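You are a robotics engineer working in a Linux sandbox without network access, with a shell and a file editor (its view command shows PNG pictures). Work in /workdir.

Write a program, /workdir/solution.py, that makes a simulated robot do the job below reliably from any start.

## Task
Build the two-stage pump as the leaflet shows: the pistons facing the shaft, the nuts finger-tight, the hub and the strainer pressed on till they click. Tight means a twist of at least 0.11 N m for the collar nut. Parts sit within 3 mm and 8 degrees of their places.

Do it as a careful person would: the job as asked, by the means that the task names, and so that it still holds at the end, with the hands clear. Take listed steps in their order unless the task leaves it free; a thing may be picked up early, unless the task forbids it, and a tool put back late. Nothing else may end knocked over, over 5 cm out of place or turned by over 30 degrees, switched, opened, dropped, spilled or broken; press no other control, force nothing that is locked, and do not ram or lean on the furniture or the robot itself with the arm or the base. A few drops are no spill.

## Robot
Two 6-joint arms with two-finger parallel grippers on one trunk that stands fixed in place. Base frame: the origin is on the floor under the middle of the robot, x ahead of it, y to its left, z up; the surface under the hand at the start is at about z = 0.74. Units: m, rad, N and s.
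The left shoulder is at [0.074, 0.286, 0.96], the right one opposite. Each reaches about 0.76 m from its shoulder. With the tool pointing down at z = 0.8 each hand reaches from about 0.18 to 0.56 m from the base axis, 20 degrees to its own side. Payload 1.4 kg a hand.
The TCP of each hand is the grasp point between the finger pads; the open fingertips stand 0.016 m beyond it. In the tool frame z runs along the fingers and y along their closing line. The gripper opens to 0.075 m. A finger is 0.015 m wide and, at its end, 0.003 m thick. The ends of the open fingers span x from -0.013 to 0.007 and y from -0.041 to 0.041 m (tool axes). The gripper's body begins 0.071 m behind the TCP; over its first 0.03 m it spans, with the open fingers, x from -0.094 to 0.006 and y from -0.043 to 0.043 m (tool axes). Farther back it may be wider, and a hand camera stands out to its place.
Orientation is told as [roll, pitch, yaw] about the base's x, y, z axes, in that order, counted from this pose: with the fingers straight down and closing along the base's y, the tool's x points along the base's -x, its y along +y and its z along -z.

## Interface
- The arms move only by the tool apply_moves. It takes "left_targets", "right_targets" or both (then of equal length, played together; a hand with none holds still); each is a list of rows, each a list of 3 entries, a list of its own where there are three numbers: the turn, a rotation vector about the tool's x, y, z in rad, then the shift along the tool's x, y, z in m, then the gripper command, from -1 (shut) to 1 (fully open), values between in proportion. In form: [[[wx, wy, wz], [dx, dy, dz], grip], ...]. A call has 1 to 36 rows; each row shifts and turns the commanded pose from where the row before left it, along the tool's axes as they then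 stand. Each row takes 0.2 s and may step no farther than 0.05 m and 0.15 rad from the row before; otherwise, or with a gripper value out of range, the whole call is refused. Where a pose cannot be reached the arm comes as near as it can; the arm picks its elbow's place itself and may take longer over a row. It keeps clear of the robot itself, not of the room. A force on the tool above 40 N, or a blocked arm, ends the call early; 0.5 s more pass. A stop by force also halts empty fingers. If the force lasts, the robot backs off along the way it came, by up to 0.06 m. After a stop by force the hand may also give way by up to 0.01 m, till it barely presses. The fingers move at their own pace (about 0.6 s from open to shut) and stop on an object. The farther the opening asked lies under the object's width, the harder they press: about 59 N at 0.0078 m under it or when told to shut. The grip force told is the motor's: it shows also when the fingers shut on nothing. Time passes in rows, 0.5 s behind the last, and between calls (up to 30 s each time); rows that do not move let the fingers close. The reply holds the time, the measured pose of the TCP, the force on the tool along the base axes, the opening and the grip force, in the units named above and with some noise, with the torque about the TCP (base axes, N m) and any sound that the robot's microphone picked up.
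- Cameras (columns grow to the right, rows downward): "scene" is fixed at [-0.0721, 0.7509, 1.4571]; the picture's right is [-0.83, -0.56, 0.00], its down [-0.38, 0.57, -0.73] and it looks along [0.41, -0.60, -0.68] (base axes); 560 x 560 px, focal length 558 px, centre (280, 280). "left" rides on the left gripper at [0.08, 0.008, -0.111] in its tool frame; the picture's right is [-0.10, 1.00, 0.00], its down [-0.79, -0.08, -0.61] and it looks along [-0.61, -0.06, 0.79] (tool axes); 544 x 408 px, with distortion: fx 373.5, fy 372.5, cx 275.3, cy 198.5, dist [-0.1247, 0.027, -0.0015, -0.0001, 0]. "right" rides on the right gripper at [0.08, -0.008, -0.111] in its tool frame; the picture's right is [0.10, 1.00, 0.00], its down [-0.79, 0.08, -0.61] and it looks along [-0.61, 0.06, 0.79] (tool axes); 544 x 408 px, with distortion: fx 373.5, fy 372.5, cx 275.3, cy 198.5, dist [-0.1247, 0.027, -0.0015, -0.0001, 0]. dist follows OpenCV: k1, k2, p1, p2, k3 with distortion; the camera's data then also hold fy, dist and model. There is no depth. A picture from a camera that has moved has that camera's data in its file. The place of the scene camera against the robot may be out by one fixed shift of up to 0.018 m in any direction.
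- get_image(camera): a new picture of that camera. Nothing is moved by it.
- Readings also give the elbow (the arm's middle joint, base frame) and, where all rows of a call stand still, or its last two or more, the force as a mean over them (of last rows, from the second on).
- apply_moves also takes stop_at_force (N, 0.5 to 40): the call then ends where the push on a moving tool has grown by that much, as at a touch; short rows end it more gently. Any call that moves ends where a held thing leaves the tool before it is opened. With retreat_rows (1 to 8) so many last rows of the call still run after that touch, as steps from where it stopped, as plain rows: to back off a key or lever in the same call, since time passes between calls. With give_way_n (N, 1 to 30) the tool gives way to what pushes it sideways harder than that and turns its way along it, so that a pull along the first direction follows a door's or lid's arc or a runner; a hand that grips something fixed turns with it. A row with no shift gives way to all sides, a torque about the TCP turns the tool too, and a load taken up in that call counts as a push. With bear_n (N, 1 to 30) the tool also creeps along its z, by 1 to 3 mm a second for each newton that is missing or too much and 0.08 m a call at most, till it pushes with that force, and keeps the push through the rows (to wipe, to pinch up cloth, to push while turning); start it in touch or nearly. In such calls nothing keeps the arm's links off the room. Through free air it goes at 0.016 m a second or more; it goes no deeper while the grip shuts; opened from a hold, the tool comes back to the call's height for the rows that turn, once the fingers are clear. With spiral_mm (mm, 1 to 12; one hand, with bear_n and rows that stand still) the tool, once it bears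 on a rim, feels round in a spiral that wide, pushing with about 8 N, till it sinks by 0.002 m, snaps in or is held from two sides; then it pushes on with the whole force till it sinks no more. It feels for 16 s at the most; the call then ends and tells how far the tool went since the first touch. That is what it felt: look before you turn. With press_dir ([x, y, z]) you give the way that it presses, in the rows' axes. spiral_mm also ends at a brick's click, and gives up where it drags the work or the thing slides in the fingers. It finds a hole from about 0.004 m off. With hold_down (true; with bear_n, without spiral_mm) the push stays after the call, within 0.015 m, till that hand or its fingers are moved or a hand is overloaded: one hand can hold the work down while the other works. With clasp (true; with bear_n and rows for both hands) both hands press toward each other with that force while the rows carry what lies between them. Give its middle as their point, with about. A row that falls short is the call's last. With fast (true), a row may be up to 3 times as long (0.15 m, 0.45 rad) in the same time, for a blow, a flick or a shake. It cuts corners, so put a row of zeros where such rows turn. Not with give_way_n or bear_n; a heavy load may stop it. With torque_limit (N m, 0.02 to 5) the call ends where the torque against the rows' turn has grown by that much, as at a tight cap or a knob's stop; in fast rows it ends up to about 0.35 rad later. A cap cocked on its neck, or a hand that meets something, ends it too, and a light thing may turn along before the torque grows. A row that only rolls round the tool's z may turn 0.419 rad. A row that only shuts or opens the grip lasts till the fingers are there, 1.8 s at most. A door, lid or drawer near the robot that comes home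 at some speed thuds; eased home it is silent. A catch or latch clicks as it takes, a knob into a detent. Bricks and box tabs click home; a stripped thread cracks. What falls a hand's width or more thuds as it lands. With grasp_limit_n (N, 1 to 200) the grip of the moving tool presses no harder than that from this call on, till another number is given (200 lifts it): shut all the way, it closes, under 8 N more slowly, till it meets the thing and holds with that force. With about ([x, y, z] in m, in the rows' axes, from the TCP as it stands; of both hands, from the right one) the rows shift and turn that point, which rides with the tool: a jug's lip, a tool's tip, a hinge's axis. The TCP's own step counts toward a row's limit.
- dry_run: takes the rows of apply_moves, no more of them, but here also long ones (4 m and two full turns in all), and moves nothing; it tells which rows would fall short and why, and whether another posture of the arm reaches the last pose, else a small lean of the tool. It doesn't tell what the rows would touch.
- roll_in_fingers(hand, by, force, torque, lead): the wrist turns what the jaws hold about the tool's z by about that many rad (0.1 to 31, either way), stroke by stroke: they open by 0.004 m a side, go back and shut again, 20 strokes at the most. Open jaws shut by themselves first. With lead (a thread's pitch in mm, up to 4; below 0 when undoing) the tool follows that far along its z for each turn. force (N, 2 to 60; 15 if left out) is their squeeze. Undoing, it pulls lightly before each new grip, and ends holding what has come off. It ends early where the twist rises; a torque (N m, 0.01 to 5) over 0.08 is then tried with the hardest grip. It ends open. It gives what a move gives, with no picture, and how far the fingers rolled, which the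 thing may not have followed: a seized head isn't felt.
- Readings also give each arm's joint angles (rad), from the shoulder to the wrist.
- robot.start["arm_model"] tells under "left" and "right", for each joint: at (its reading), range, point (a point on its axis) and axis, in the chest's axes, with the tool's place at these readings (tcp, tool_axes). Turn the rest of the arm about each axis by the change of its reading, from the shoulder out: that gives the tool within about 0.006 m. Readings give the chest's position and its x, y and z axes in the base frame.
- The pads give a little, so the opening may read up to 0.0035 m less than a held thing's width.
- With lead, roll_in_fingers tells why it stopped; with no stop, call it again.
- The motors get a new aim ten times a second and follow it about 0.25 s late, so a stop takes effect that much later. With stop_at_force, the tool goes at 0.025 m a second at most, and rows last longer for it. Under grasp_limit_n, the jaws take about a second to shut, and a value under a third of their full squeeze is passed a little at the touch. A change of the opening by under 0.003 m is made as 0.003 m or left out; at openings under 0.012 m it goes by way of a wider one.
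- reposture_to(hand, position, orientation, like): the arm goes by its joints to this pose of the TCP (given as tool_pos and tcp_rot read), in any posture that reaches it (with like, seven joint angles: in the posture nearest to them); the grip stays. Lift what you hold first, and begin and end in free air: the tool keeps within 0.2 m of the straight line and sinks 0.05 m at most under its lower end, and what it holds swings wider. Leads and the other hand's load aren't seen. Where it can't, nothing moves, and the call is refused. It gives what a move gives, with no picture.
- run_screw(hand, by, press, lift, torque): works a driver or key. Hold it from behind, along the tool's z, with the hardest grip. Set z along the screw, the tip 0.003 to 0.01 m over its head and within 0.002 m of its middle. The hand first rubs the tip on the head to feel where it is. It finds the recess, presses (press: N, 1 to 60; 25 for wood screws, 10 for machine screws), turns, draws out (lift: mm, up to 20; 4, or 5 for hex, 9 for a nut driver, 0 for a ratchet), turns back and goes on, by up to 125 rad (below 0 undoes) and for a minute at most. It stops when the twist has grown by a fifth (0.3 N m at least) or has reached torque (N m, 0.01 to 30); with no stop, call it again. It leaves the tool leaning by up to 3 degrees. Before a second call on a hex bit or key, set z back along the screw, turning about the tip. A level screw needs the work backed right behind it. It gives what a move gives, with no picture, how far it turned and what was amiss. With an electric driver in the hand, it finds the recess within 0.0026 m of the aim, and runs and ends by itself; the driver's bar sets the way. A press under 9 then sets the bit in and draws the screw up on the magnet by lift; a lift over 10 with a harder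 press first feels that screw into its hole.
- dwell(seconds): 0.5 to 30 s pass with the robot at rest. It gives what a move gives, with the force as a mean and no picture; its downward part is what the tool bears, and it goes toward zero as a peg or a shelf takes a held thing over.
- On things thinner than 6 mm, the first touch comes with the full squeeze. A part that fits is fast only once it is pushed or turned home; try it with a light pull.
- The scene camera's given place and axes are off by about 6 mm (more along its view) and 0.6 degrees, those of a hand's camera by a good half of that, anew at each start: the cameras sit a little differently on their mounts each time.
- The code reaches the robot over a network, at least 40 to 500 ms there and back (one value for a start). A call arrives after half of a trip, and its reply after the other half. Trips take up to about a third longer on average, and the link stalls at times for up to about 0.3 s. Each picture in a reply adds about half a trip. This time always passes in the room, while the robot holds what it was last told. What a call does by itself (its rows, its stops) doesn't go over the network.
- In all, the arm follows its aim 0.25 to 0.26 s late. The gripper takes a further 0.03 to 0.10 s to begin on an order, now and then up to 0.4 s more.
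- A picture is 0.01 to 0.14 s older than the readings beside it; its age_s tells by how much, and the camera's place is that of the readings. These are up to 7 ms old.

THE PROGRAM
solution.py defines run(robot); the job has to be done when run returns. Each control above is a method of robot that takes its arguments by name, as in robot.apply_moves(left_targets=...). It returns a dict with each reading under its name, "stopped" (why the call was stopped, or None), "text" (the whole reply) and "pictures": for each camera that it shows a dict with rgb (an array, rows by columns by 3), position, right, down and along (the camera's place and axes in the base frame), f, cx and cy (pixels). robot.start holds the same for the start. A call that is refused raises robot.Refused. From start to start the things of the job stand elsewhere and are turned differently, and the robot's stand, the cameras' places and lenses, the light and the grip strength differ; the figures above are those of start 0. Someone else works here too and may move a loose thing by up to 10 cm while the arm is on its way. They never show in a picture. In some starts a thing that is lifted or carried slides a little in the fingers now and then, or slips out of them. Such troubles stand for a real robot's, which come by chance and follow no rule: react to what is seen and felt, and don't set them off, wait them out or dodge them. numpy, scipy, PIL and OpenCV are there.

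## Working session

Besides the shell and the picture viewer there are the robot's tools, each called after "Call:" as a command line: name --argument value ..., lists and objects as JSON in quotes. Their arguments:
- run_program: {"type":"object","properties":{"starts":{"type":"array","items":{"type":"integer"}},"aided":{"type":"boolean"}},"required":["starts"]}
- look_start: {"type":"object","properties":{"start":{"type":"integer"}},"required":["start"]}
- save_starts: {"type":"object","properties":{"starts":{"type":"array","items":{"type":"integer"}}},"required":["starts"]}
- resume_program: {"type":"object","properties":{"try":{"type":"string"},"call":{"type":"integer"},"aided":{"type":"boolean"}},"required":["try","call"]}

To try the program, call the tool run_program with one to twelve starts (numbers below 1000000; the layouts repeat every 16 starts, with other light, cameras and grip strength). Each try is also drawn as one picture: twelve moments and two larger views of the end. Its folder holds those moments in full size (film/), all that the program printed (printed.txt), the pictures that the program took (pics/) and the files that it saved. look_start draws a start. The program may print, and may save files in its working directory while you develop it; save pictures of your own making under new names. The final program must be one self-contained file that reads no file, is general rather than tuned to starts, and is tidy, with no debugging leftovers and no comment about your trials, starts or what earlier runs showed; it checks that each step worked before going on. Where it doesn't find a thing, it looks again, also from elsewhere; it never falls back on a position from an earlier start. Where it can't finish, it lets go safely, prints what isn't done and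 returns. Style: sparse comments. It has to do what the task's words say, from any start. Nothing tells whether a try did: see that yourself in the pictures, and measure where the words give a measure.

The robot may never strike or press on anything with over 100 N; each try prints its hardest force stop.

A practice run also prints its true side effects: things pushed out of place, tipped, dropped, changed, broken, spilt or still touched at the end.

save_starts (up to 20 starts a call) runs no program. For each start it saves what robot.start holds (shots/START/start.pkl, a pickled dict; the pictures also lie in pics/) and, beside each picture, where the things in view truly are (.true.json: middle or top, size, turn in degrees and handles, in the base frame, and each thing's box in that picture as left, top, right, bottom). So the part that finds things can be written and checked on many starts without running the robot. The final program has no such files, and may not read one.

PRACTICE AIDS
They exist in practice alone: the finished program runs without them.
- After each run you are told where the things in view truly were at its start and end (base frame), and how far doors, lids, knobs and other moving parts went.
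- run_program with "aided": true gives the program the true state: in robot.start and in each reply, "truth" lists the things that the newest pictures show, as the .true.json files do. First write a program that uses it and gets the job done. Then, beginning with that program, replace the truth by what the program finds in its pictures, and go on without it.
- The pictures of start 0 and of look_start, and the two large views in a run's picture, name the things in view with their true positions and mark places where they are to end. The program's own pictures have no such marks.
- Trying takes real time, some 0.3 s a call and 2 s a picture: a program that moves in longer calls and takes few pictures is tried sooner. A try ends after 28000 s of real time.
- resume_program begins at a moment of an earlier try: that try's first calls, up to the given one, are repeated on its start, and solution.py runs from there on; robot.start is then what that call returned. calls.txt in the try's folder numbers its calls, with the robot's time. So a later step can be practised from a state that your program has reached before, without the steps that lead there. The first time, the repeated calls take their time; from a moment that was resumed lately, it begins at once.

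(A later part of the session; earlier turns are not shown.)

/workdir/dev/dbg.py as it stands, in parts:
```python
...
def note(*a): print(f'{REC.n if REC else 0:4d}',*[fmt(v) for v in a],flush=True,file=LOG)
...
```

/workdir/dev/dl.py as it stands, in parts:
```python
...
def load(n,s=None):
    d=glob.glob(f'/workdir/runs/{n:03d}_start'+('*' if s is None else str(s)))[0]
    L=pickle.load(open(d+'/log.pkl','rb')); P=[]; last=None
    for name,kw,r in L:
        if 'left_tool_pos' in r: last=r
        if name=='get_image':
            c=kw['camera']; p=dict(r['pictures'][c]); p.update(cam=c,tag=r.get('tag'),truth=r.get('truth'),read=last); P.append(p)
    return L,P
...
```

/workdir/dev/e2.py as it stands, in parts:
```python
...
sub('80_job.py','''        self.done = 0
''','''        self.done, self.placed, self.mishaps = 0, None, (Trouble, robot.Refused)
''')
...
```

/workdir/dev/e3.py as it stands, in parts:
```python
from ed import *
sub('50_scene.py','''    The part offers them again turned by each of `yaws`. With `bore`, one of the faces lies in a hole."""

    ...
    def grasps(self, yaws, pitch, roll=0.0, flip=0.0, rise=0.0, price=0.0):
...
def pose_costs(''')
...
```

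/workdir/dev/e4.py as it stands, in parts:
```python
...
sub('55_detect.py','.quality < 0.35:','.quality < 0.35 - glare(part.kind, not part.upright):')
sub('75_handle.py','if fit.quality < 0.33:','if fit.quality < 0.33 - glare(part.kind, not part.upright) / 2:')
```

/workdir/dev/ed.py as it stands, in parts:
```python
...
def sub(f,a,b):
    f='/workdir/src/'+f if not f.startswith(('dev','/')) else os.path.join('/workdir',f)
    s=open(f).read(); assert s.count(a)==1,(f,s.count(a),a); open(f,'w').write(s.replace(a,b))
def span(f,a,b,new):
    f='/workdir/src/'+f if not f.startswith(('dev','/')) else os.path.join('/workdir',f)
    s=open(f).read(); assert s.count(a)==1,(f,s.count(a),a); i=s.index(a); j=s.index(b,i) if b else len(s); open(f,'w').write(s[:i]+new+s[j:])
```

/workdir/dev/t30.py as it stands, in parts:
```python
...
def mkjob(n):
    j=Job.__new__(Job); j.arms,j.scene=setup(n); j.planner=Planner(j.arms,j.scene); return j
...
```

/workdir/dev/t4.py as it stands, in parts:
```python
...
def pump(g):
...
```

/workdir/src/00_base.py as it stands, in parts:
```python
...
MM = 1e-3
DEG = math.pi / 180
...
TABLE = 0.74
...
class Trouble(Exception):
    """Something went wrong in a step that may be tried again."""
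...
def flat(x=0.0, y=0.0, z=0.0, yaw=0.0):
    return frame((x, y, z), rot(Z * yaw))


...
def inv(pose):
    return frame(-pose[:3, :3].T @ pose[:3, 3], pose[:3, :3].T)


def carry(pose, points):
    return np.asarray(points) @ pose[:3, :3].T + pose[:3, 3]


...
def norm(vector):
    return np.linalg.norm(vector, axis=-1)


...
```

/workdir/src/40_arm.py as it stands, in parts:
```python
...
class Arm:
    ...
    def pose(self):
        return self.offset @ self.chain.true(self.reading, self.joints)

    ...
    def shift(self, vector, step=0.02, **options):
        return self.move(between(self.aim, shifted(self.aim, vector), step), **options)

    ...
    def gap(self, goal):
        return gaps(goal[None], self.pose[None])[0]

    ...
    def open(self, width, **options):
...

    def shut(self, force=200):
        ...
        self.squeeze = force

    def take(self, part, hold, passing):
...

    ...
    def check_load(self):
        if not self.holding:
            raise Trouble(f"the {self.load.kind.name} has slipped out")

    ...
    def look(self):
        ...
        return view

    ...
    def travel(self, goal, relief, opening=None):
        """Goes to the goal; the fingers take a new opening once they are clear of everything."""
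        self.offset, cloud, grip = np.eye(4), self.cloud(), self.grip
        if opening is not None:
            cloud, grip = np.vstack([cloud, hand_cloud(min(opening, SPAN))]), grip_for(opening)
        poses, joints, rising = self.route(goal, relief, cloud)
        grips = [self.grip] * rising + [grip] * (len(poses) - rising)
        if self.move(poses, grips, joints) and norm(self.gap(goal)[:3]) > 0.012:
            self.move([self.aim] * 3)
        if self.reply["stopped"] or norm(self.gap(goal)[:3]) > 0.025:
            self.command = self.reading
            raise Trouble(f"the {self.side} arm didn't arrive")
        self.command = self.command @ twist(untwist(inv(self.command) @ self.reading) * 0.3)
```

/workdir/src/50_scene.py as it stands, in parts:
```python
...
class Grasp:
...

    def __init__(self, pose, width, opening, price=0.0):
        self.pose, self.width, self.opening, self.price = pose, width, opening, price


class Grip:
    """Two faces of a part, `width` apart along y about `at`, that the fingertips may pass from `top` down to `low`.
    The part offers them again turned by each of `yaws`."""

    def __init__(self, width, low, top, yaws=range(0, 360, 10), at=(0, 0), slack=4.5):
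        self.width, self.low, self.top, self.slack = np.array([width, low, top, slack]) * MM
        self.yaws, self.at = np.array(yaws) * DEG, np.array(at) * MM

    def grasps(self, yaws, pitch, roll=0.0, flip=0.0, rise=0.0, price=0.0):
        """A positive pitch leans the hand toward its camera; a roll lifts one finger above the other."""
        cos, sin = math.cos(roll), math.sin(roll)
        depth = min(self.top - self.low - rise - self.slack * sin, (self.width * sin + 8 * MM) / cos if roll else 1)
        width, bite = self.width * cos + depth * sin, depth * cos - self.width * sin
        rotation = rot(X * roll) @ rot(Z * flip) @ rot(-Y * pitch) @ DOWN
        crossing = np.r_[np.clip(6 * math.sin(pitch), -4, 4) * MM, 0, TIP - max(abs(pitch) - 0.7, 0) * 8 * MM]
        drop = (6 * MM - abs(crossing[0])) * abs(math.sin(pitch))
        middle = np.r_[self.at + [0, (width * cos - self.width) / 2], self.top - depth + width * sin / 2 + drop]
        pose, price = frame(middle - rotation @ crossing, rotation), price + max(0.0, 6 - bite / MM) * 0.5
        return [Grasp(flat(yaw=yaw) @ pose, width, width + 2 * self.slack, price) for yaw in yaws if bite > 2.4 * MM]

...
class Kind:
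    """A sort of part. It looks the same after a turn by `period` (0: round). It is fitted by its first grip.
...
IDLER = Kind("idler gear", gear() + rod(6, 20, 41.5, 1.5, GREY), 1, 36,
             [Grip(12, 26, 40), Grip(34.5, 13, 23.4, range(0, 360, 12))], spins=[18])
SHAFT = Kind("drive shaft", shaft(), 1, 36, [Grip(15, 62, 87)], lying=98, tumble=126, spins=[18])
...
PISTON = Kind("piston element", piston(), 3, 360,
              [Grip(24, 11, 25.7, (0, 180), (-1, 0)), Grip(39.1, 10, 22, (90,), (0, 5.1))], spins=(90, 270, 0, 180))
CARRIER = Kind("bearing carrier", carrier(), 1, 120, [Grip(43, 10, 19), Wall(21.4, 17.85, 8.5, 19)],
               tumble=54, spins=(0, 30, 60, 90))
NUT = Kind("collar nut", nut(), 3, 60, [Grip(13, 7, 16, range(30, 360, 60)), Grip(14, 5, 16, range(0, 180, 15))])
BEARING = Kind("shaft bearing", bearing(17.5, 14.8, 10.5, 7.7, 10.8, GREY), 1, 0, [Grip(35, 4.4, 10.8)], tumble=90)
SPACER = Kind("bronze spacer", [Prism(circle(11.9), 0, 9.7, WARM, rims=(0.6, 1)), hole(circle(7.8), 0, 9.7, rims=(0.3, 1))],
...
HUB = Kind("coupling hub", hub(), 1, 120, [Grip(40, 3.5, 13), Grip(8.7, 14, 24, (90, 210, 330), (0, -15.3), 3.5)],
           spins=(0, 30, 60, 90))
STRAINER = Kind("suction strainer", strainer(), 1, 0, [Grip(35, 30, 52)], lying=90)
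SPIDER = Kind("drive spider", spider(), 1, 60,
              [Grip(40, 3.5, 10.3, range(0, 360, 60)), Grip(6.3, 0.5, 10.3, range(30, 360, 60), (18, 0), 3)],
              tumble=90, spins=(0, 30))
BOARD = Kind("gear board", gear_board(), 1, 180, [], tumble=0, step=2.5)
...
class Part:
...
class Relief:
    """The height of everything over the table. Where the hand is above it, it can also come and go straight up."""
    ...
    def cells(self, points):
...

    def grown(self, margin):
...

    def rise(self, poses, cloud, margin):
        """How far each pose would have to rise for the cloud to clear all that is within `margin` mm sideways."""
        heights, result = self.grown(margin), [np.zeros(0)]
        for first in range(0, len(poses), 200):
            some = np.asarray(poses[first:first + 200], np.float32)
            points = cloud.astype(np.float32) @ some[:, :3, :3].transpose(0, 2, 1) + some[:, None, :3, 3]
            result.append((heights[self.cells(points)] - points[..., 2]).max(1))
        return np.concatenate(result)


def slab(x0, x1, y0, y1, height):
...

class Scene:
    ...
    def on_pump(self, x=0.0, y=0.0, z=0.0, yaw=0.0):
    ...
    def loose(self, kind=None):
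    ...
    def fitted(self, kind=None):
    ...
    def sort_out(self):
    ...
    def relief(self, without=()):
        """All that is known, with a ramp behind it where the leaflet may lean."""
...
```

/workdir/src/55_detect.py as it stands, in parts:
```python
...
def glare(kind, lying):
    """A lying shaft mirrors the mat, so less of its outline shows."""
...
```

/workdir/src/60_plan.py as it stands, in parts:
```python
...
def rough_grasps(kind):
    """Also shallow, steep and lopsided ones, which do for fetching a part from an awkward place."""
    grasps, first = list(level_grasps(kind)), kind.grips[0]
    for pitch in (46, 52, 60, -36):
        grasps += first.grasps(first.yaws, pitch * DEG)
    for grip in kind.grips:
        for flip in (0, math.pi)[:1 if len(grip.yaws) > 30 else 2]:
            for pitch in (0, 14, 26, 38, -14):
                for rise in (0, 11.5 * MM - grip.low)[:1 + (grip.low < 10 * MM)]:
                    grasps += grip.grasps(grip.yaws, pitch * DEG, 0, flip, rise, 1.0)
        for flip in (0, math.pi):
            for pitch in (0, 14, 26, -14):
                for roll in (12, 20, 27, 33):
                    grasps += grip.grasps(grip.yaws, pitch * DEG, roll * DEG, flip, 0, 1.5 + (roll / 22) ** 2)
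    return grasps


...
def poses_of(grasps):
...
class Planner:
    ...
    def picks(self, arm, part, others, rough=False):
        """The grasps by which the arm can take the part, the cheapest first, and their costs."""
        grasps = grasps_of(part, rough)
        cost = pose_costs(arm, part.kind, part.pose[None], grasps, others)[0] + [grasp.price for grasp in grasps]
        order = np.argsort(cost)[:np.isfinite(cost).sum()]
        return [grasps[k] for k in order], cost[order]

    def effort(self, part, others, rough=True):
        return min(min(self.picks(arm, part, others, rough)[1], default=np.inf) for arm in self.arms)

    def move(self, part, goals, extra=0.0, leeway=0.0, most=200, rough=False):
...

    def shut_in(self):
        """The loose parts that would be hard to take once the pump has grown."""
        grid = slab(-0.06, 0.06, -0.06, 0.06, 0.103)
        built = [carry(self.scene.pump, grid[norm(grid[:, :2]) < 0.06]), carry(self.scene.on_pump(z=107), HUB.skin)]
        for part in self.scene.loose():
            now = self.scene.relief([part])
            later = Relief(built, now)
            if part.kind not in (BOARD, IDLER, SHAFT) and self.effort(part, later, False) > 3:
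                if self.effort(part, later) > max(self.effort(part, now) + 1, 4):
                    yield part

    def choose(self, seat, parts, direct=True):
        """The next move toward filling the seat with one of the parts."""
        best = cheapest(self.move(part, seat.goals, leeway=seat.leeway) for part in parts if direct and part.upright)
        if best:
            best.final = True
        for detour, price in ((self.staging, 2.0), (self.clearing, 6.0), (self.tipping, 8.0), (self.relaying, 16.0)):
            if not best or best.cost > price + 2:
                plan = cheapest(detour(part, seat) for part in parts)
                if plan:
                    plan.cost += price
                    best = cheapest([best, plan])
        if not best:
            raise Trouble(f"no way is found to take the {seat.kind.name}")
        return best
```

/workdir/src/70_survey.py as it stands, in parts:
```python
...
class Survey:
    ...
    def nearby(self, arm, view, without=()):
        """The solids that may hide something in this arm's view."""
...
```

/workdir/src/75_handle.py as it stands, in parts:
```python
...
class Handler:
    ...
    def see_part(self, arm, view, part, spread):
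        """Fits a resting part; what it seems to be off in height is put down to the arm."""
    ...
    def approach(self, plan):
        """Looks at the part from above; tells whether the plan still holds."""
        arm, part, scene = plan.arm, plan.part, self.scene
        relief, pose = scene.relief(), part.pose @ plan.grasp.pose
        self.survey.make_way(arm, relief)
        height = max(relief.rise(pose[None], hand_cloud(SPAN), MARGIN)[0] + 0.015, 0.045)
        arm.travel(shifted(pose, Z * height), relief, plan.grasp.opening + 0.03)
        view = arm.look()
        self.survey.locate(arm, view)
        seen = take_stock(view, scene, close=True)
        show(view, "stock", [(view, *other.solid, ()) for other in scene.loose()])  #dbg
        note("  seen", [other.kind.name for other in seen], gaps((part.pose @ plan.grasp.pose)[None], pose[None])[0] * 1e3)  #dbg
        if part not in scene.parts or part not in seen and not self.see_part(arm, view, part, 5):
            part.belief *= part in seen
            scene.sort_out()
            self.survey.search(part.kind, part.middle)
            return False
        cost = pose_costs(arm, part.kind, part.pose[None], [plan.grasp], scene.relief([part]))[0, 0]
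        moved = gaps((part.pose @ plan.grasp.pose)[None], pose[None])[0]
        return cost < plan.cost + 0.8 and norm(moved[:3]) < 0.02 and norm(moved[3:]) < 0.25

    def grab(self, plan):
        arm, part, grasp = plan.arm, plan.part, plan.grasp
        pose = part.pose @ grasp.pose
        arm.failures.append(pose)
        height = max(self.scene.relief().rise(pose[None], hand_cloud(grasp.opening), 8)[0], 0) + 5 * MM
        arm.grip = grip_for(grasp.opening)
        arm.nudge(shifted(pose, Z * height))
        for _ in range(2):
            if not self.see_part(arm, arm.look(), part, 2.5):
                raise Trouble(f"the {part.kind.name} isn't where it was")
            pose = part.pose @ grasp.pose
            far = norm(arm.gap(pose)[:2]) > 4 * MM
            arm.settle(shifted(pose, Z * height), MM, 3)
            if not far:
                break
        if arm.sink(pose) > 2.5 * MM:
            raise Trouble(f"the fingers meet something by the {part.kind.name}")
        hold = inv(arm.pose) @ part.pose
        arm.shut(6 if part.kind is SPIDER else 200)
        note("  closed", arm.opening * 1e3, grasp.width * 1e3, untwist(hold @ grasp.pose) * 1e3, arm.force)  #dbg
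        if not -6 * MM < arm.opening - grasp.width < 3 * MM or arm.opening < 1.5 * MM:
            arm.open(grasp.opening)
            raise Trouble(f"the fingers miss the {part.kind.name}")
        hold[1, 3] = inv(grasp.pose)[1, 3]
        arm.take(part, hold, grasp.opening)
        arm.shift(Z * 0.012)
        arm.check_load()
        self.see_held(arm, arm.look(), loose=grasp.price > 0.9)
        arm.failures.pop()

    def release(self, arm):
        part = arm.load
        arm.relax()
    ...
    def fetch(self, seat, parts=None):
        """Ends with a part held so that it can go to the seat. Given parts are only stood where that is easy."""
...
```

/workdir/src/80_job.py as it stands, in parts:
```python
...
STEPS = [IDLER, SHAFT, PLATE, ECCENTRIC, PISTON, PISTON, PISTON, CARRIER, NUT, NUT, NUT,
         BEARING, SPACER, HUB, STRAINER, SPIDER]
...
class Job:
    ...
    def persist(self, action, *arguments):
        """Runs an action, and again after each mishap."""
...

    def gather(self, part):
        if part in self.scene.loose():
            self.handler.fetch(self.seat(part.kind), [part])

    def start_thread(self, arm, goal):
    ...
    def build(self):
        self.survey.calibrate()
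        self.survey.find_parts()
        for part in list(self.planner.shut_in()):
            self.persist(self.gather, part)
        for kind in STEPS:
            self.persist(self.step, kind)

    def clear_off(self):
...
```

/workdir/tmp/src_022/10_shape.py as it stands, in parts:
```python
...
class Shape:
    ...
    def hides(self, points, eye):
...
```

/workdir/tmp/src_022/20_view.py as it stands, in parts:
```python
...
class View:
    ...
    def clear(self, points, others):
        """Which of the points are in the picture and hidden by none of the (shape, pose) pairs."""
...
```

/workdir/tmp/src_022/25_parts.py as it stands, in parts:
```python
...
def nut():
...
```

View /workdir/tmp/v.png

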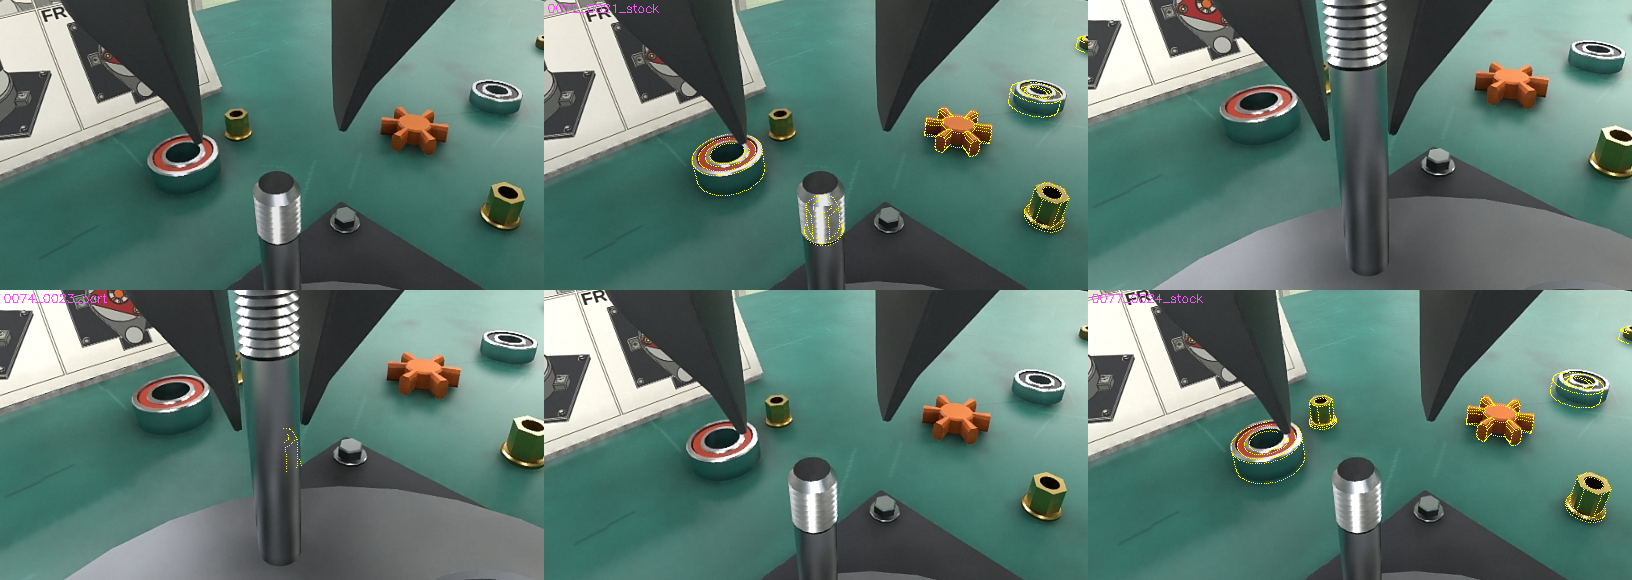

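```bash
cd /workdir && n=$(grep -n "didn't arrive" runs/026_start6/log.txt | head -1 | cut -d: -f1); sed -n "$((n-6)),$((n+5))p" runs/026_start6/log.txt | cut -c1-200; c=$(grep "didn't arrive" runs/026_start6/log.txt | head -1 | awk '{print $1}'); grep -A1 -E "^($((c-2))|$((c-1))|$c|$((c+1))|$((c+2))) " runs/026_start6/mycalls.txt | cut -c1-420; cat dev/t20.py dev/t34.py; cat src/20_view.py | sed -n 1,183p
```

```text
 694 suction strainer left 10.7 False tool [36.1 11.3] [0.472 0.164 0.754] 35
 696   pump 0.435 574 [0.5 1.2 0.3 -7.0 -9.9 -3.1] [0.4 0.3 0.4 3.3 2.4 3.2]
 696   seen gear board suction strainer [-8.0 5.6 3.4 42.8 8.8 28.8]
 698   part 0.479 0.439 272 [-0.0 0.0 0.0 -8.8 5.9 -0.1]
 703   closed 34.4 35 [0.4 0.1 0.4 -1.0 4.4 1.0] [0.0 -0.1 2.4]
 705   held 0.539 204 [0.2 0.1 0.6 0.3 -3.0 -0.0] wide 0.583 [-0.3 0.1 -0.5 1.8 -31.7 9.0]
 706 TROUBLE the left arm didn't arrive
 707 SEARCH suction strainer [0.419 0.359 0.774]
 707 views 4 0 0
 711 suction strainer left 7.98 False tool [32.0 0.0] [0.430 0.328 0.758] 35
 713   seen suction strainer gear board [0.3 2.1 -0.1 -1.5 -10.4 8.7]
 715   part 0.574 0.513 292 [0.0 0.0 -0.0 8.4 2.0 -0.0]
704 apply_moves left rows 1 {} cpu 0.00 wall 0.55 sim 0.7 | [0.4473, 0.1795, 0.7718] [-0.6, 0.2, -1.6] [-0.07, -0.03, -0.01] op 0.0344 |  
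      lead [1.3 1.0 4.2 0.1 0.9 -3.6]
705 get_image  rows 0 {'camera': 'left'} cpu 0.00 wall 0.67 sim 0.0 | None None None op None |  
706 apply_moves left rows 13 {} cpu 2.98 wall 3.82 sim 6.2 | [0.4027, 0.3561, 0.7779] [-0.4, 0.5, 1.3] [0.01, 0.05, 0.0] op 0.0 | stopped in row 13 (left hand): the held thing left the tool; the commanded pose is now the measured one ['stopped in row 13 (left hand): the held thing left the tool; the commanded pose is now the measured one']
      lead [0.7 0.9 0.3 1.8 -0.5 5.4]
707 apply_moves left rows 3 {} cpu 0.03 wall 0.53 sim 1.2 | [0.4024, 0.3549, 0.827] [-0.2, -0.1, -1.0] [-0.01, -0.04, 0.01] op 0.0 |  
      lead [0.1 0.5 1.1 0.3 3.5 2.1]
708 apply_moves left rows 25 {} cpu 0.58 wall 3.48 sim 6.1 | [0.3064, 0.3934, 0.9076] [0.5, 0.6, -0.5] [0.0, -0.05, 0.01] op 0.0 |  
      lead [-0.9 0.7 1.1 5.9 5.0 -7.6]
from fake import *
import json
P=pickle.load(open('/workdir/tmp/pumps.pkl','rb'))
def setup(n):
    r=Fake(n); arms=[Arm(r,s) for s in('left','right')]; sc=Scene(); sc.pump=flat(*P[n][:2,3],TABLE); O=sc.on_pump
    T={(t['name'],tuple(t['centre'])):t for f in glob.glob(f'../shots/{n}/pics/*.true.json') for t in json.load(open(f))['things']}
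    sc.guesses=truth_parts([t for t in T.values() if t['name']!='gear board'])+[Part(BOARD,O(0,190,0))]; sc.sort_out()
    sc.patch=ConvexHull(np.vstack([carry(sc.pump,HOUSING.hull)[:,:2]]+[p.middle[:2] for p in sc.parts])).equations
    return arms,sc
if __name__=='__main__':
  for n in range(16):
    arms,sc=setup(n); pl=Planner(arms,sc)
    for p in sc.loose():
        if p.kind is BOARD: continue
        o=sc.relief([p]); c=min(min(pl.picks(a,p,o)[1],default=np.inf) for a in arms)
        if c>3.5:
            g=grasps_of(p.kind,p.pose); poses=p.pose@g; s=''
            for a in arms:
                r0=a.chain.solve(poses)[1]>0
                if r0.any():
                    lift=max(o.rise(p.pose[None],p.kind.cloud,MARGIN)[0],p.kind.height-p.kind.tip)+HEADROOM
                    r1=np.isfinite(strain(a,poses,lift)); b=o.rise(poses,BODY_SKIN,6)<-.004; f=o.rise(poses,finger_cloud(p.kind.width+2*SLACK),1.5)<-.0008
                    s+=f' {a.side} d={norm(p.middle[:2]-a.chain.shoulder[:2]):.3f} reach {r0.sum()} lift{lift*1e3:.0f} {r1.sum()} body {(r0&b).sum()} fing {(r0&f).sum()} all {(r1&b&f).sum()}'
            print(n,p.kind.name,p.middle.round(3),'rel',((p.middle-sc.pump[:3,3])*1e3).round(),'c %.1f'%c,s,flush=True)
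from t30 import *
n=int(sys.argv[1]); kind=globals()[sys.argv[2]]; j=mkjob(n); sc,pl=j.scene,j.planner
for k in STEPS[:STEPS.index(kind)]:
    seat=j.seat(k); p=sc.loose(k)[0]; p.pose=seat.goals[0]; p.fitted=True; sc.sort_out()
for p in sc.loose(kind):
  print(p.middle,'rel',carry(inv(sc.pump),p.middle)*1e3,'tilt',tilt_of(p.pose)/DEG,[(q.kind.name,((q.middle-p.middle)*1e3).round()) for q in sc.loose() if q is not p and norm(q.middle-p.middle)<.1])
  o=sc.relief([p]); gs=grasps_of(p,True); P=p.pose@poses_of(gs); op=np.array([g.opening for g in gs])
  for a in j.arms:
    r0=a.chain.solve(P)[1]>0; lift=max(o.rise(p.pose[None],p.kind.cloud,MARGIN)[0],.02)+HEADROOM
    r1=np.isfinite(strain(a,P,lift)); b=o.rise(P,BODY_SKIN,6)<-.004; c=np.isfinite(crowding(P,op,o))
    print(a.side,'d %.3f'%norm(p.middle[:2]-a.chain.shoulder[:2]),len(gs),'reach',r0.sum(),'lift %.0f'%(lift*1e3),r1.sum(),'body',(r0&b).sum(),'crowd',(r0&c).sum(),'all',(r1&c).sum())
# ---------------------------------------------------------------- pictures and model fitting

class View:
    """A picture with the pose of its camera; `blocked` marks the pixels that show the fingers."""

    def __init__(self, picture):
        self.rgb = picture["rgb"][:290]
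        axes = np.array([picture["right"], picture["down"], picture["along"]], float).T
        self.told = frame(picture["position"], Rotation.from_matrix(axes).as_matrix())
        self.pose = self.told
        self.focal = np.array([picture["f"], picture.get("fy", picture["f"])])
        self.centre = np.array([picture["cx"], picture["cy"]])
        self.dist = np.array(picture.get("dist", np.zeros(5)), float)
        self.blocked = np.zeros(self.rgb.shape[:2], bool)
        self._slopes = self._tints = None

    def shrunk(self, scale):
        small = copy.copy(self)
        small.rgb = cv2.resize(self.rgb, None, fx=scale, fy=scale, interpolation=cv2.INTER_AREA)
        small.blocked = cv2.resize(self.blocked.astype(np.uint8), small.rgb.shape[1::-1]) > 0
        small.focal, small.centre = self.focal * scale, (self.centre + 0.5) * scale - 0.5
        small._slopes = small._tints = None
        return small

    @property
    def slopes(self):
        if self._slopes is None:
            tone = cv2.GaussianBlur(np.sqrt(self.rgb.astype(np.float32) + 10) * 16, (0, 0), 0.6)
            self._slopes = [cv2.Scharr(tone, cv2.CV_32F, *order, scale=1 / 32) for order in ((1, 0), (0, 1))]
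        return self._slopes

    @property
    def tints(self):
        """How WARM and how GREY each pixel is; the green mat is neither."""
        if self._tints is None:
            red, green, blue = np.moveaxis(cv2.GaussianBlur(self.rgb.astype(np.float32), (0, 0), 0.7), 2, 0)
            total = red + green + blue + 40
            warm = np.clip(((red - blue) / total - 0.06) / 0.07, 0, 1)
            mat = np.clip(((green - red) / total - 0.02) / 0.05, 0, 1)
            self._tints = np.array([warm, 1 - np.maximum(warm, mat)])
        return self._tints

    def layers(self):
        """How much of an edge lies near each pixel, for eight directions of its normal; then WARM and GREY."""
        gx, gy = self.slopes
        xx, xy, yy = (cv2.transform(product, np.full((1, 3), 1 / 3)) for product in (gx * gx, gx * gy, gy * gy))
        edges = []
        for cos, sin in polar(1.0, np.arange(8) * math.pi / 8).tolist():
            across = xx * cos ** 2 + xy * (2 * cos * sin) + yy * sin ** 2
            edge = cv2.dilate((across / (xx + yy + 1e-6)) ** 3 * across / (across + 36), np.ones((3, 3)))
            edges.append(cv2.GaussianBlur(edge, (0, 0), 0.9))
        return np.concatenate([np.array(edges) - 0.5 * np.roll(edges, 4, 0), self.tints]) * ~self.blocked

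    def pixels(self, points):
        local = (points - self.pose[:3, 3]) @ self.pose[:3, :3]
        x, y = np.moveaxis(np.clip(local[..., :2] / np.maximum(local[..., 2:], 1e-3), -1.3, 1.3), -1, 0)
        k1, k2, p1, p2, k3 = self.dist
        r2 = x * x + y * y
        gain = 1 + r2 * (k1 + r2 * (k2 + r2 * k3))
        return np.stack([x * gain + 2 * p1 * x * y + p2 * (r2 + 2 * x * x),
                         y * gain + p1 * (r2 + 2 * y * y) + 2 * p2 * x * y], -1) * self.focal + self.centre

    def on_level(self, pixels, height):
        matrix = np.array([[self.focal[0], 0, self.centre[0]], [0, self.focal[1], self.centre[1]], [0, 0, 1]])
        plain = cv2.undistortPoints(np.array(pixels, float).reshape(-1, 1, 2), matrix, self.dist)[:, 0]
        rays = np.c_[plain, np.ones(len(plain))] @ self.pose[:3, :3].T
        return self.pose[:3, 3] + rays * ((height - self.pose[2, 3]) / np.minimum(rays[:, 2], -1e-3))[:, None]

    def normals(self, points, tangents):
        """The pixels of edge samples, their normals in the picture and their lengths in pixels to the metre."""
        pixels = self.pixels(points)
        along = (self.pixels(points + tangents * 1e-4) - pixels) * 1e4
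        return pixels, unit(along)[..., ::-1] * [1, -1], norm(along)

    def shows(self, pixels, margin=3):
        size = np.array(self.rgb.shape[1::-1])
        cell = np.clip(np.round(pixels), 0, size - 1).astype(int)
        return ((pixels > margin) & (pixels < size - 1 - margin)).all(-1) & ~self.blocked[cell[..., 1], cell[..., 0]]

    def clear(self, points, others):
        """Which of the points are in the picture and hidden by none of the (shape, pose) pairs."""
        seen = self.shows(self.pixels(points))
        for shape, pose in others:
            if seen.any():
                back = inv(pose)
                seen[seen] = ~shape.hides(carry(back, points[seen]), carry(back, self.pose[:3, 3]))
        return seen

    def edges(self, shape, pose, others=()):
        """Visible edge samples of a shape: their indices, places, pixels, normals in the picture and weights."""
        index = shape.outline(carry(inv(pose), self.pose[:3, 3]))
        index = index[self.clear(carry(pose, shape.points[index] + shape.away[index] * 1.3 * MM), others)]
        points = carry(pose, shape.points[index])
        pixels, normals, length = self.normals(points, shape.tangents[index] @ pose[:3, :3].T)
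        length = np.minimum(length * norm(points - self.pose[:3, 3]) / self.focal[0], 1)
        return index, points, pixels, normals, shape.weights[index] * length

    def crossings(self, pixels, normals, reach):
        """Offsets and strengths of the picture's edges that lie across each normal."""
        offsets = np.arange(-reach - 0.5, reach + 0.6, 0.5)
        grid = (pixels[:, None] + normals[:, None] * offsets[:, None]).astype(np.float32)
        gx, gy = (cv2.remap(slope, grid, None, cv2.INTER_LINEAR) for slope in self.slopes)
        across = ((gx * normals[:, :1, None] + gy * normals[:, 1:, None]) ** 2).mean(2)
        power = np.sqrt(across)
        left, middle, right = power[:, :-2], power[:, 1:-1], power[:, 2:]
        aligned = (across / ((gx ** 2 + gy ** 2).mean(2) + 1e-6))[:, 1:-1] ** 2
        strength = (middle > left) & (middle >= right) & self.shows(grid[:, 1:-1], 1)
        strength = strength * aligned * middle ** 2 / (middle ** 2 + 5.0 ** 2)
        return offsets[1:-1] + 0.25 * (left - right) / np.minimum(left - 2 * middle + right, -1e-6), strength


class Fit:
    """The pose at which some shapes lie on the edges of the pictures.

    Each sight is (view, shape, pose, others). All poses are moved alike: by `move`, a twist in the frame `about`
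    whose expected size is `sigma`.
    """

    def __init__(self, sights, about, sigma, reaches=(6, 3, 2), start=None):
        sigma = np.maximum(sigma, 1e-7)
        prior = np.diag(sigma ** -2.0)
        state = np.zeros(6) if start is None else np.array(start, float)
        self.quality, self.weakest, self.count, self.info = 0.0, 0.0, 0.0, np.zeros((6, 6))
        for reach in reaches:
            rows = [row for row in (self._rows(sight, about, state, reach) for sight in sights) if row]
            if not rows:
                break
            jacobian, offsets, strength, weight, normals = (np.concatenate(column) for column in zip(*rows))
            step = np.zeros(6)
            for blur in np.geomspace(reach * 0.55, max(0.6, reach * 0.2), 7):
                pull = strength * np.exp(-0.5 * ((offsets - (jacobian @ step)[:, None]) / blur) ** 2)
                total = pull.sum(1)
                aim = (pull * offsets).sum(1) / (total + 1e-9)
                trust = weight * total / (total + 0.25) / (1.5 + blur) ** 2
                self.info = jacobian.T @ (jacobian * trust[:, None])
                step = np.linalg.solve(self.info + prior, jacobian.T @ (trust * aim) - prior @ state)
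            state = state + step
            match = (strength * np.exp(-0.5 * (offsets - (jacobian @ step)[:, None]) ** 2 / 0.9 ** 2)).max(1)
            self.count = weight.sum()
            self.quality = (weight * match).sum() / (self.count + 5)
            shares = weight * (polar(1.0, np.arange(6) * math.pi / 6) @ normals.T) ** 4
            self.weakest = (shares @ match / (shares.sum(1) + 2)).min()
        self.state = state
        self.spread = np.sqrt(np.diag(np.linalg.inv(self.info + prior)))
        self.move = about @ twist(state) @ inv(about)

    @staticmethod
    def _rows(sight, about, state, reach):
        view, shape, pose, others = sight
        moved = about @ twist(state)
        move = moved @ inv(about)
        _, points, pixels, normals, weight = view.edges(shape, move @ pose, others)
        if len(points) == 0:
            return None
        axes = about[:3, :3].T
        nudges = [np.broadcast_to(axis, points.shape) for axis in axes]
        nudges += [np.cross(axis, points - moved[:3, 3]) for axis in axes]
        jacobian = np.stack([((view.pixels(points + 1e-5 * nudge) - pixels) * normals).sum(1) * 1e5
                             for nudge in nudges], 1)
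        return (jacobian, *view.crossings(pixels, normals, reach), weight, normals)


def layer_of(normals):
    return np.round(np.arctan2(normals[..., 1], normals[..., 0]) * 8 / math.pi).astype(int) % 8


def best_fit(sights, about, sigma, reaches, starts, enough=1.0):
    best = None
    for start in starts:
        fit = Fit(sights, about, sigma, reaches, start)
        if best is None or fit.quality > best.quality:
            best = fit
        if best.quality > enough:
            break
    return best


def scatter(sigma, count):
    return np.vstack([np.zeros(6), np.random.default_rng(0).normal(0, sigma, (count - 1, 6))])


def sizes(shift, turn):
    return np.r_[np.broadcast_to(shift, 3) * MM, np.broadcast_to(turn, 3) * DEG]
```

```bash
cd /workdir/dev && cat > t41.py <<'E'
from t30 import *
n=int(sys.argv[1]); j=mkjob(n); sc,pl=j.scene,j.planner
print('pump',sc.pump[:2,3])
for name in sys.argv[2:]:
    kind=globals()[name]; j=mkjob(n); sc,pl=j.scene,j.planner
    for k in STEPS[:STEPS.index(kind)]:
        seat=j.seat(k); p=(sc.loose(k)+[Part(k,0)])[0]; p.pose=seat.goals[0]; p.fitted=True; sc.guesses+=[p]*(p not in sc.guesses); sc.sort_out()
    q=Part(kind,np.eye(4)); sc.guesses=sc.fitted()+[q]; sc.sort_out(); rows=[]; tot=bad=0
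    ys=np.arange(-0.2,0.32,0.025)
    for x in np.arange(0.70,0.59,-0.02):
        s=''
        for y in ys:
            d=min(norm(np.array([x,y,.75])-[.074,sy,.96]) for sy in(.286,-.286))
            rel=carry(inv(sc.pump),np.array([x,y,0]))
            if d>0.69: s+=' '; continue
            if abs(rel[0])<.085+kind.radius and abs(rel[1])<.1+kind.radius: s+='P'; continue
            q.pose=flat(x,y,TABLE,0.3); e=pl.effort(q,sc.relief([q])); tot+=1; bad+=e==np.inf
            s+='#' if e==np.inf else str(min(int(e),9))
        rows.append('%.2f %s'%(x,s))
    print(name,bad,'/',tot); print('\n'.join(rows),flush=True)
E
(python t41.py 8 NUT BEARING SPACER > ../tmp/p1.txt & python t41.py 8 PISTON HUB SPIDER > ../tmp/p2.txt; wait; paste ../tmp/p1.txt ../tmp/p2.txt | expand -t 36); python - <<'E'
import pickle,numpy as np
P=pickle.load(open('/workdir/tmp/pumps.pkl','rb'))
print({n:tuple(P[n][:2,3].round(2).tolist()) for n in range(16)})
E
```

```text
pump [0.51 0.15]                    pump [0.51 0.15]
NUT 19 / 107                        PISTON 33 / 96
0.70 333##       #####2222          0.70 23333       ########2
0.68 223334#   ####6332222          0.68 2222233   ##########2
0.66 12222333####553331111          0.66 111222233##3#######31
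0.64 111222233335#33221111          0.64 1111122233334######21
0.62 011111222233##3220000          0.62 0001111222PPPPPPPPPP0
0.60 0000111121PPPPPPPPP00          0.60 0000011112PPPPPPPPPP0
BEARING 17 / 107                    HUB 6 / 107
0.70 23333       ####22222          0.70 23333       55##22222
0.68 2222233   ####3222221          0.68 2222233   55443222221
0.66 111222233####32111111          0.66 111222233544#32111111
0.64 111112223323#22111110          0.64 111112223323432111110
0.62 000111122222####20000          0.62 000111122222#32##0000
0.60 0000011112PPPPPPPPP10          0.60 0000011112PPPPPPPPP10
SPACER 16 / 107                     SPIDER 18 / 107
0.70 23333       ####22222          0.70 23333       ####33332
0.68 2222233   ####3222221          0.68 2222233   ####3322332
0.66 111222233####32111111          0.66 111222233#####2222221
0.64 111112223323#22111100          0.64 111112223333###111111
0.62 000111122222###210000          0.62 000111122332##4432110
0.60 0000011111PPPPPPPPP10          0.60 0000011112PPPPPPPPP10
{0: (0.47, 0.09), 1: (0.39, 0.05), 2: (0.47, 0.04), 3: (0.39, 0.0), 4: (0.45, 0.05), 5: (0.4, -0.0), 6: (0.51, 0.05), 7: (0.5, -0.07), 8: (0.51, 0.15), 9: (0.46, 0.09), 10: (0.51, 0.05), 11: (0.41, 0.01), 12: (0.49, -0.01), 13: (0.45, 0.05), 14: (0.42, 0.09), 15: (0.46, -0.05)}
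```

```bash
cd /workdir && cat runs/026_*/log.txt runs/022_*/log.txt | grep -E "^ *[0-9]+   part" | awk '{print $5}' | sort -n | head -20 | tr '\n' ' '; cat dev/ed.py; cd dev && python - <<'E'
from ed import *
f='50_scene'
import glob
sub('50_scene','''    """Two faces of a part, `width` apart along y about `at`, that the fingertips may pass from `top` down to `low`.
    The part offers them again turned by each of `yaws`."""

    def __init__(self, width, low, top, yaws=range(0, 360, 10), at=(0, 0), slack=4.5):
        self.width, self.low, self.top, self.slack = np.array([width, low, top, slack]) * MM
''','''    """Two faces of a part, `width` apart along y about `at`, that the fingertips may pass from `top` down to `low`,
    the lower finger of a rolled hand down to `deep`. The part offers them again turned by each of `yaws`."""

    def __init__(self, width, low, top, yaws=range(0, 360, 10), at=(0, 0), slack=4.5, deep=None):
        self.width, self.low, self.top, self.slack, self.deep = np.array([width, low, top, slack, deep or low]) * MM
''')
sub('50_scene','''        depth = min(self.top - self.low - rise - self.slack * sin, (self.width * sin + 8 * MM) / cos if roll else 1)
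''','''        depth = self.top - self.low - rise
        if roll:
            depth = min(self.top - self.deep - rise - self.slack * sin, (self.width * sin + 9 * MM) / cos)
''')
sub('50_scene','''[Grip(12, 26, 40), Grip(34.5''','''[Grip(12, 26, 40, deep=24.8), Grip(34.5''')
sub('50_scene','''[Grip(24, 11, 25.7, (0, 180), (-1, 0)), Grip(39.1, 10, 22, (90,), (0, 5.1))], spins=(90, 270, 0, 180))''',
'''[Grip(24, 11, 25.7, (0, 180), (-1, 0), deep=3), Grip(39.1, 10, 22, (90,), (0, 5.1))],
              spins=(90, 270, 0, 180))''')
sub('50_scene','''[Grip(13, 7, 16, range(30, 360, 60)), Grip(14, 5, 16, range(0, 180, 15))])''',
'''
           [Grip(13, 7, 16, range(30, 360, 60), deep=3), Grip(14, 5, 16, range(0, 180, 15), slack=3.5, deep=3)])''')
sub('50_scene','NUT = Kind("collar nut", nut(), 3, 60, \n','NUT = Kind("collar nut", nut(), 3, 60,\n')
sub('50_scene','[Grip(35, 4.4, 10.8)]','[Grip(35, 4.4, 10.8, deep=2.2)]')
sub('50_scene','[Grip(35, 30, 52)]','[Grip(35, 30, 52, deep=18)]')
sub('60_plan','''            for pitch in (0, 14, 26, -14):
                for roll in (12, 20, 27, 33):
                    grasps += grip.grasps(grip.yaws, pitch * DEG, roll * DEG, flip, 0, 1.5 + (roll / 22) ** 2)''',
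'''            for pitch in (0, 14, 26, 36, -14, -26):
                for roll in (7, 13, 20, 27, 33):
                    grasps += grip.grasps(grip.yaws, pitch * DEG, roll * DEG, flip, 0, 1.5 + (roll / 22) ** 2)''')
sub('50_scene','''    def rise(self, poses, cloud, margin):''','''    def hides(self, eyes, point):
        """Whether something stands between each eye and the point."""
        lines = point + (eyes - point)[:, None] * np.linspace(0, 0.9, 50)[:, None]
        return (self.grown(1.5)[self.cells(lines)] > lines[..., 2]).any(1)

    def rise(self, poses, cloud, margin):''')
sub('60_plan','''        cost = pose_costs(arm, part.kind, part.pose[None], grasps, others)[0] + [grasp.price for grasp in grasps]
        order = np.argsort(cost)[:np.isfinite(cost).sum()]
''','''        cost = pose_costs(arm, part.kind, part.pose[None], grasps, others)[0] + [grasp.price for grasp in grasps]
        able = np.flatnonzero(np.isfinite(cost))
        eyes = (part.pose @ poses_of([grasps[k] for k in able]) @ arm.mount)[:, :3, 3]
        near, far = (others.hides(eyes + Z * height, part.middle + Z * 4 * MM) for height in (0.018, 0.045))
        cost[able] += 0.6 * near + 0.6 * far + 2 * (near & far)
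        order = able[np.argsort(cost[able])]
''')
span('60_plan','    def shut_in(self):','    def choose(','''    def shut_in(self, part):
        """Whether a loose part would be hard to take once the pump has grown."""
        grid = slab(-0.06, 0.06, -0.06, 0.06, 0.103)
        built = [carry(self.scene.pump, grid[norm(grid[:, :2]) < 0.06]), carry(self.scene.on_pump(z=107), HUB.skin)]
        now = self.scene.relief([part])
        later = Relief(built, now)
        return (part.kind not in (BOARD, IDLER, SHAFT) and self.effort(part, later, False) > 3
                and self.effort(part, later) > max(self.effort(part, now) + 1, 4))

''')
sub('80_job','''    def gather(self, part):
        if part in self.scene.loose():
            self.handler.fetch(self.seat(part.kind), [part])
''','''    def gather(self):
        """Fetches the parts that the growing pump would shut in; each is considered once."""
        while parts := [part for part in self.scene.loose() if part not in self.considered]:
            self.considered.append(parts[0])
            with contextlib.suppress(Failure):
                self.persist(self.bring_near, parts[0])

    def bring_near(self, part):
        if part in self.scene.loose() and self.planner.shut_in(part):
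            note("GATHER", part.kind.name)  #dbg
            self.handler.fetch(self.seat(part.kind), [part])
''')
sub('80_job','''        for part in list(self.planner.shut_in()):
            self.persist(self.gather, part)
        for kind in STEPS:
''','''        for kind in STEPS:
            self.gather()
''')
sub('80_job','''        self.done, self.placed, self.mishaps = 0, None, (Trouble, robot.Refused)''','''        self.done, self.placed, self.considered, self.mishaps = 0, None, [], (Trouble, robot.Refused)''')
sub('40_arm','''        if self.reply["stopped"] or norm(self.gap(goal)[:3]) > 0.025:
            self.command = self.reading
''','''        if self.reply["stopped"] or norm(self.gap(goal)[:3]) > 0.025:
            self.command = self.reading
            self.check_load()
''')
sub('40_arm','''        if not self.holding:
            raise Trouble''','''        if self.load and not self.holding:
            raise Trouble''')
sub('75_handle','''        if fit.quality < 0.33 - glare(part.kind, not part.upright) / 2:
            return False''','''        if fit.quality < 0.33 - glare(part.kind, not part.upright) / 2 or fit.count < 40:
            return False''')
sub('75_handle','''            if not self.see_part(arm, arm.look(), part, 2.5):
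                raise Trouble(f"the {part.kind.name} isn't where it was")
''','''            view = arm.look()
            shown = view.clear(carry(part.pose, part.kind.crown), self.survey.nearby(arm, view, [part])).mean()
            if shown > 0.3 and not self.see_part(arm, view, part, 2.5):
                raise Trouble(f"the {part.kind.name} isn't where it was")
''')
sub('75_handle','''        arm.shut(6 if part.kind is SPIDER else 200)
''','''        arm.shut(6 if part.kind is SPIDER else 8 if grasp.rolled else 200)
''')
sub('75_handle','''        arm.take(part, hold, grasp.opening)
        arm.shift(Z * 0.012)
        arm.check_load()
''','''        arm.take(part, hold, grasp.opening)
        arm.shift(Z * 0.012)
        arm.check_load()
        if grasp.rolled and part.kind is not SPIDER:
            arm.shut()
            note("  squeezed", arm.opening * 1e3)  #dbg
            arm.check_load()
''')
sub('50_scene','''    def __init__(self, pose, width, opening, price=0.0):
        self.pose, self.width, self.opening, self.price = pose, width, opening, price
''','''    def __init__(self, pose, width, opening, price=0.0):
        self.pose, self.width, self.opening, self.price = pose, width, opening, price
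        self.rolled = 0.1 < abs(pose[2, 1]) < 0.6
''')
E
grep -n "shut_in" *.py
```

```text
25.7 32.4 99.8 115 116 119 120 125 127 128 129 131 132 134 135 136 138 140 183 187 import os
def sub(f,a,b):
    f='/workdir/src/'+f if not f.startswith(('dev','/')) else os.path.join('/workdir',f)
    s=open(f).read(); assert s.count(a)==1,(f,s.count(a),a); open(f,'w').write(s.replace(a,b))
def span(f,a,b,new):
    f='/workdir/src/'+f if not f.startswith(('dev','/')) else os.path.join('/workdir',f)
    s=open(f).read(); assert s.count(a)==1,(f,s.count(a),a); i=s.index(a); j=s.index(b,i) if b else len(s); open(f,'w').write(s[:i]+new+s[j:])
dbg.py:86:    for part in list(self.planner.shut_in()) if self.done==0 else ():
t30.py:10:    for q in list(pl.shut_in()):Traceback (most recent call last):
  File "<stdin>", line 4, in <module>
  File "/workdir/dev/ed.py", line 4, in sub
    s=open(f).read(); assert s.count(a)==1,(f,s.count(a),a); open(f,'w').write(s.replace(a,b))
      ~~~~^^^
FileNotFoundError: [Errno 2] No such file or directory: '/workdir/src/50_scene'
```

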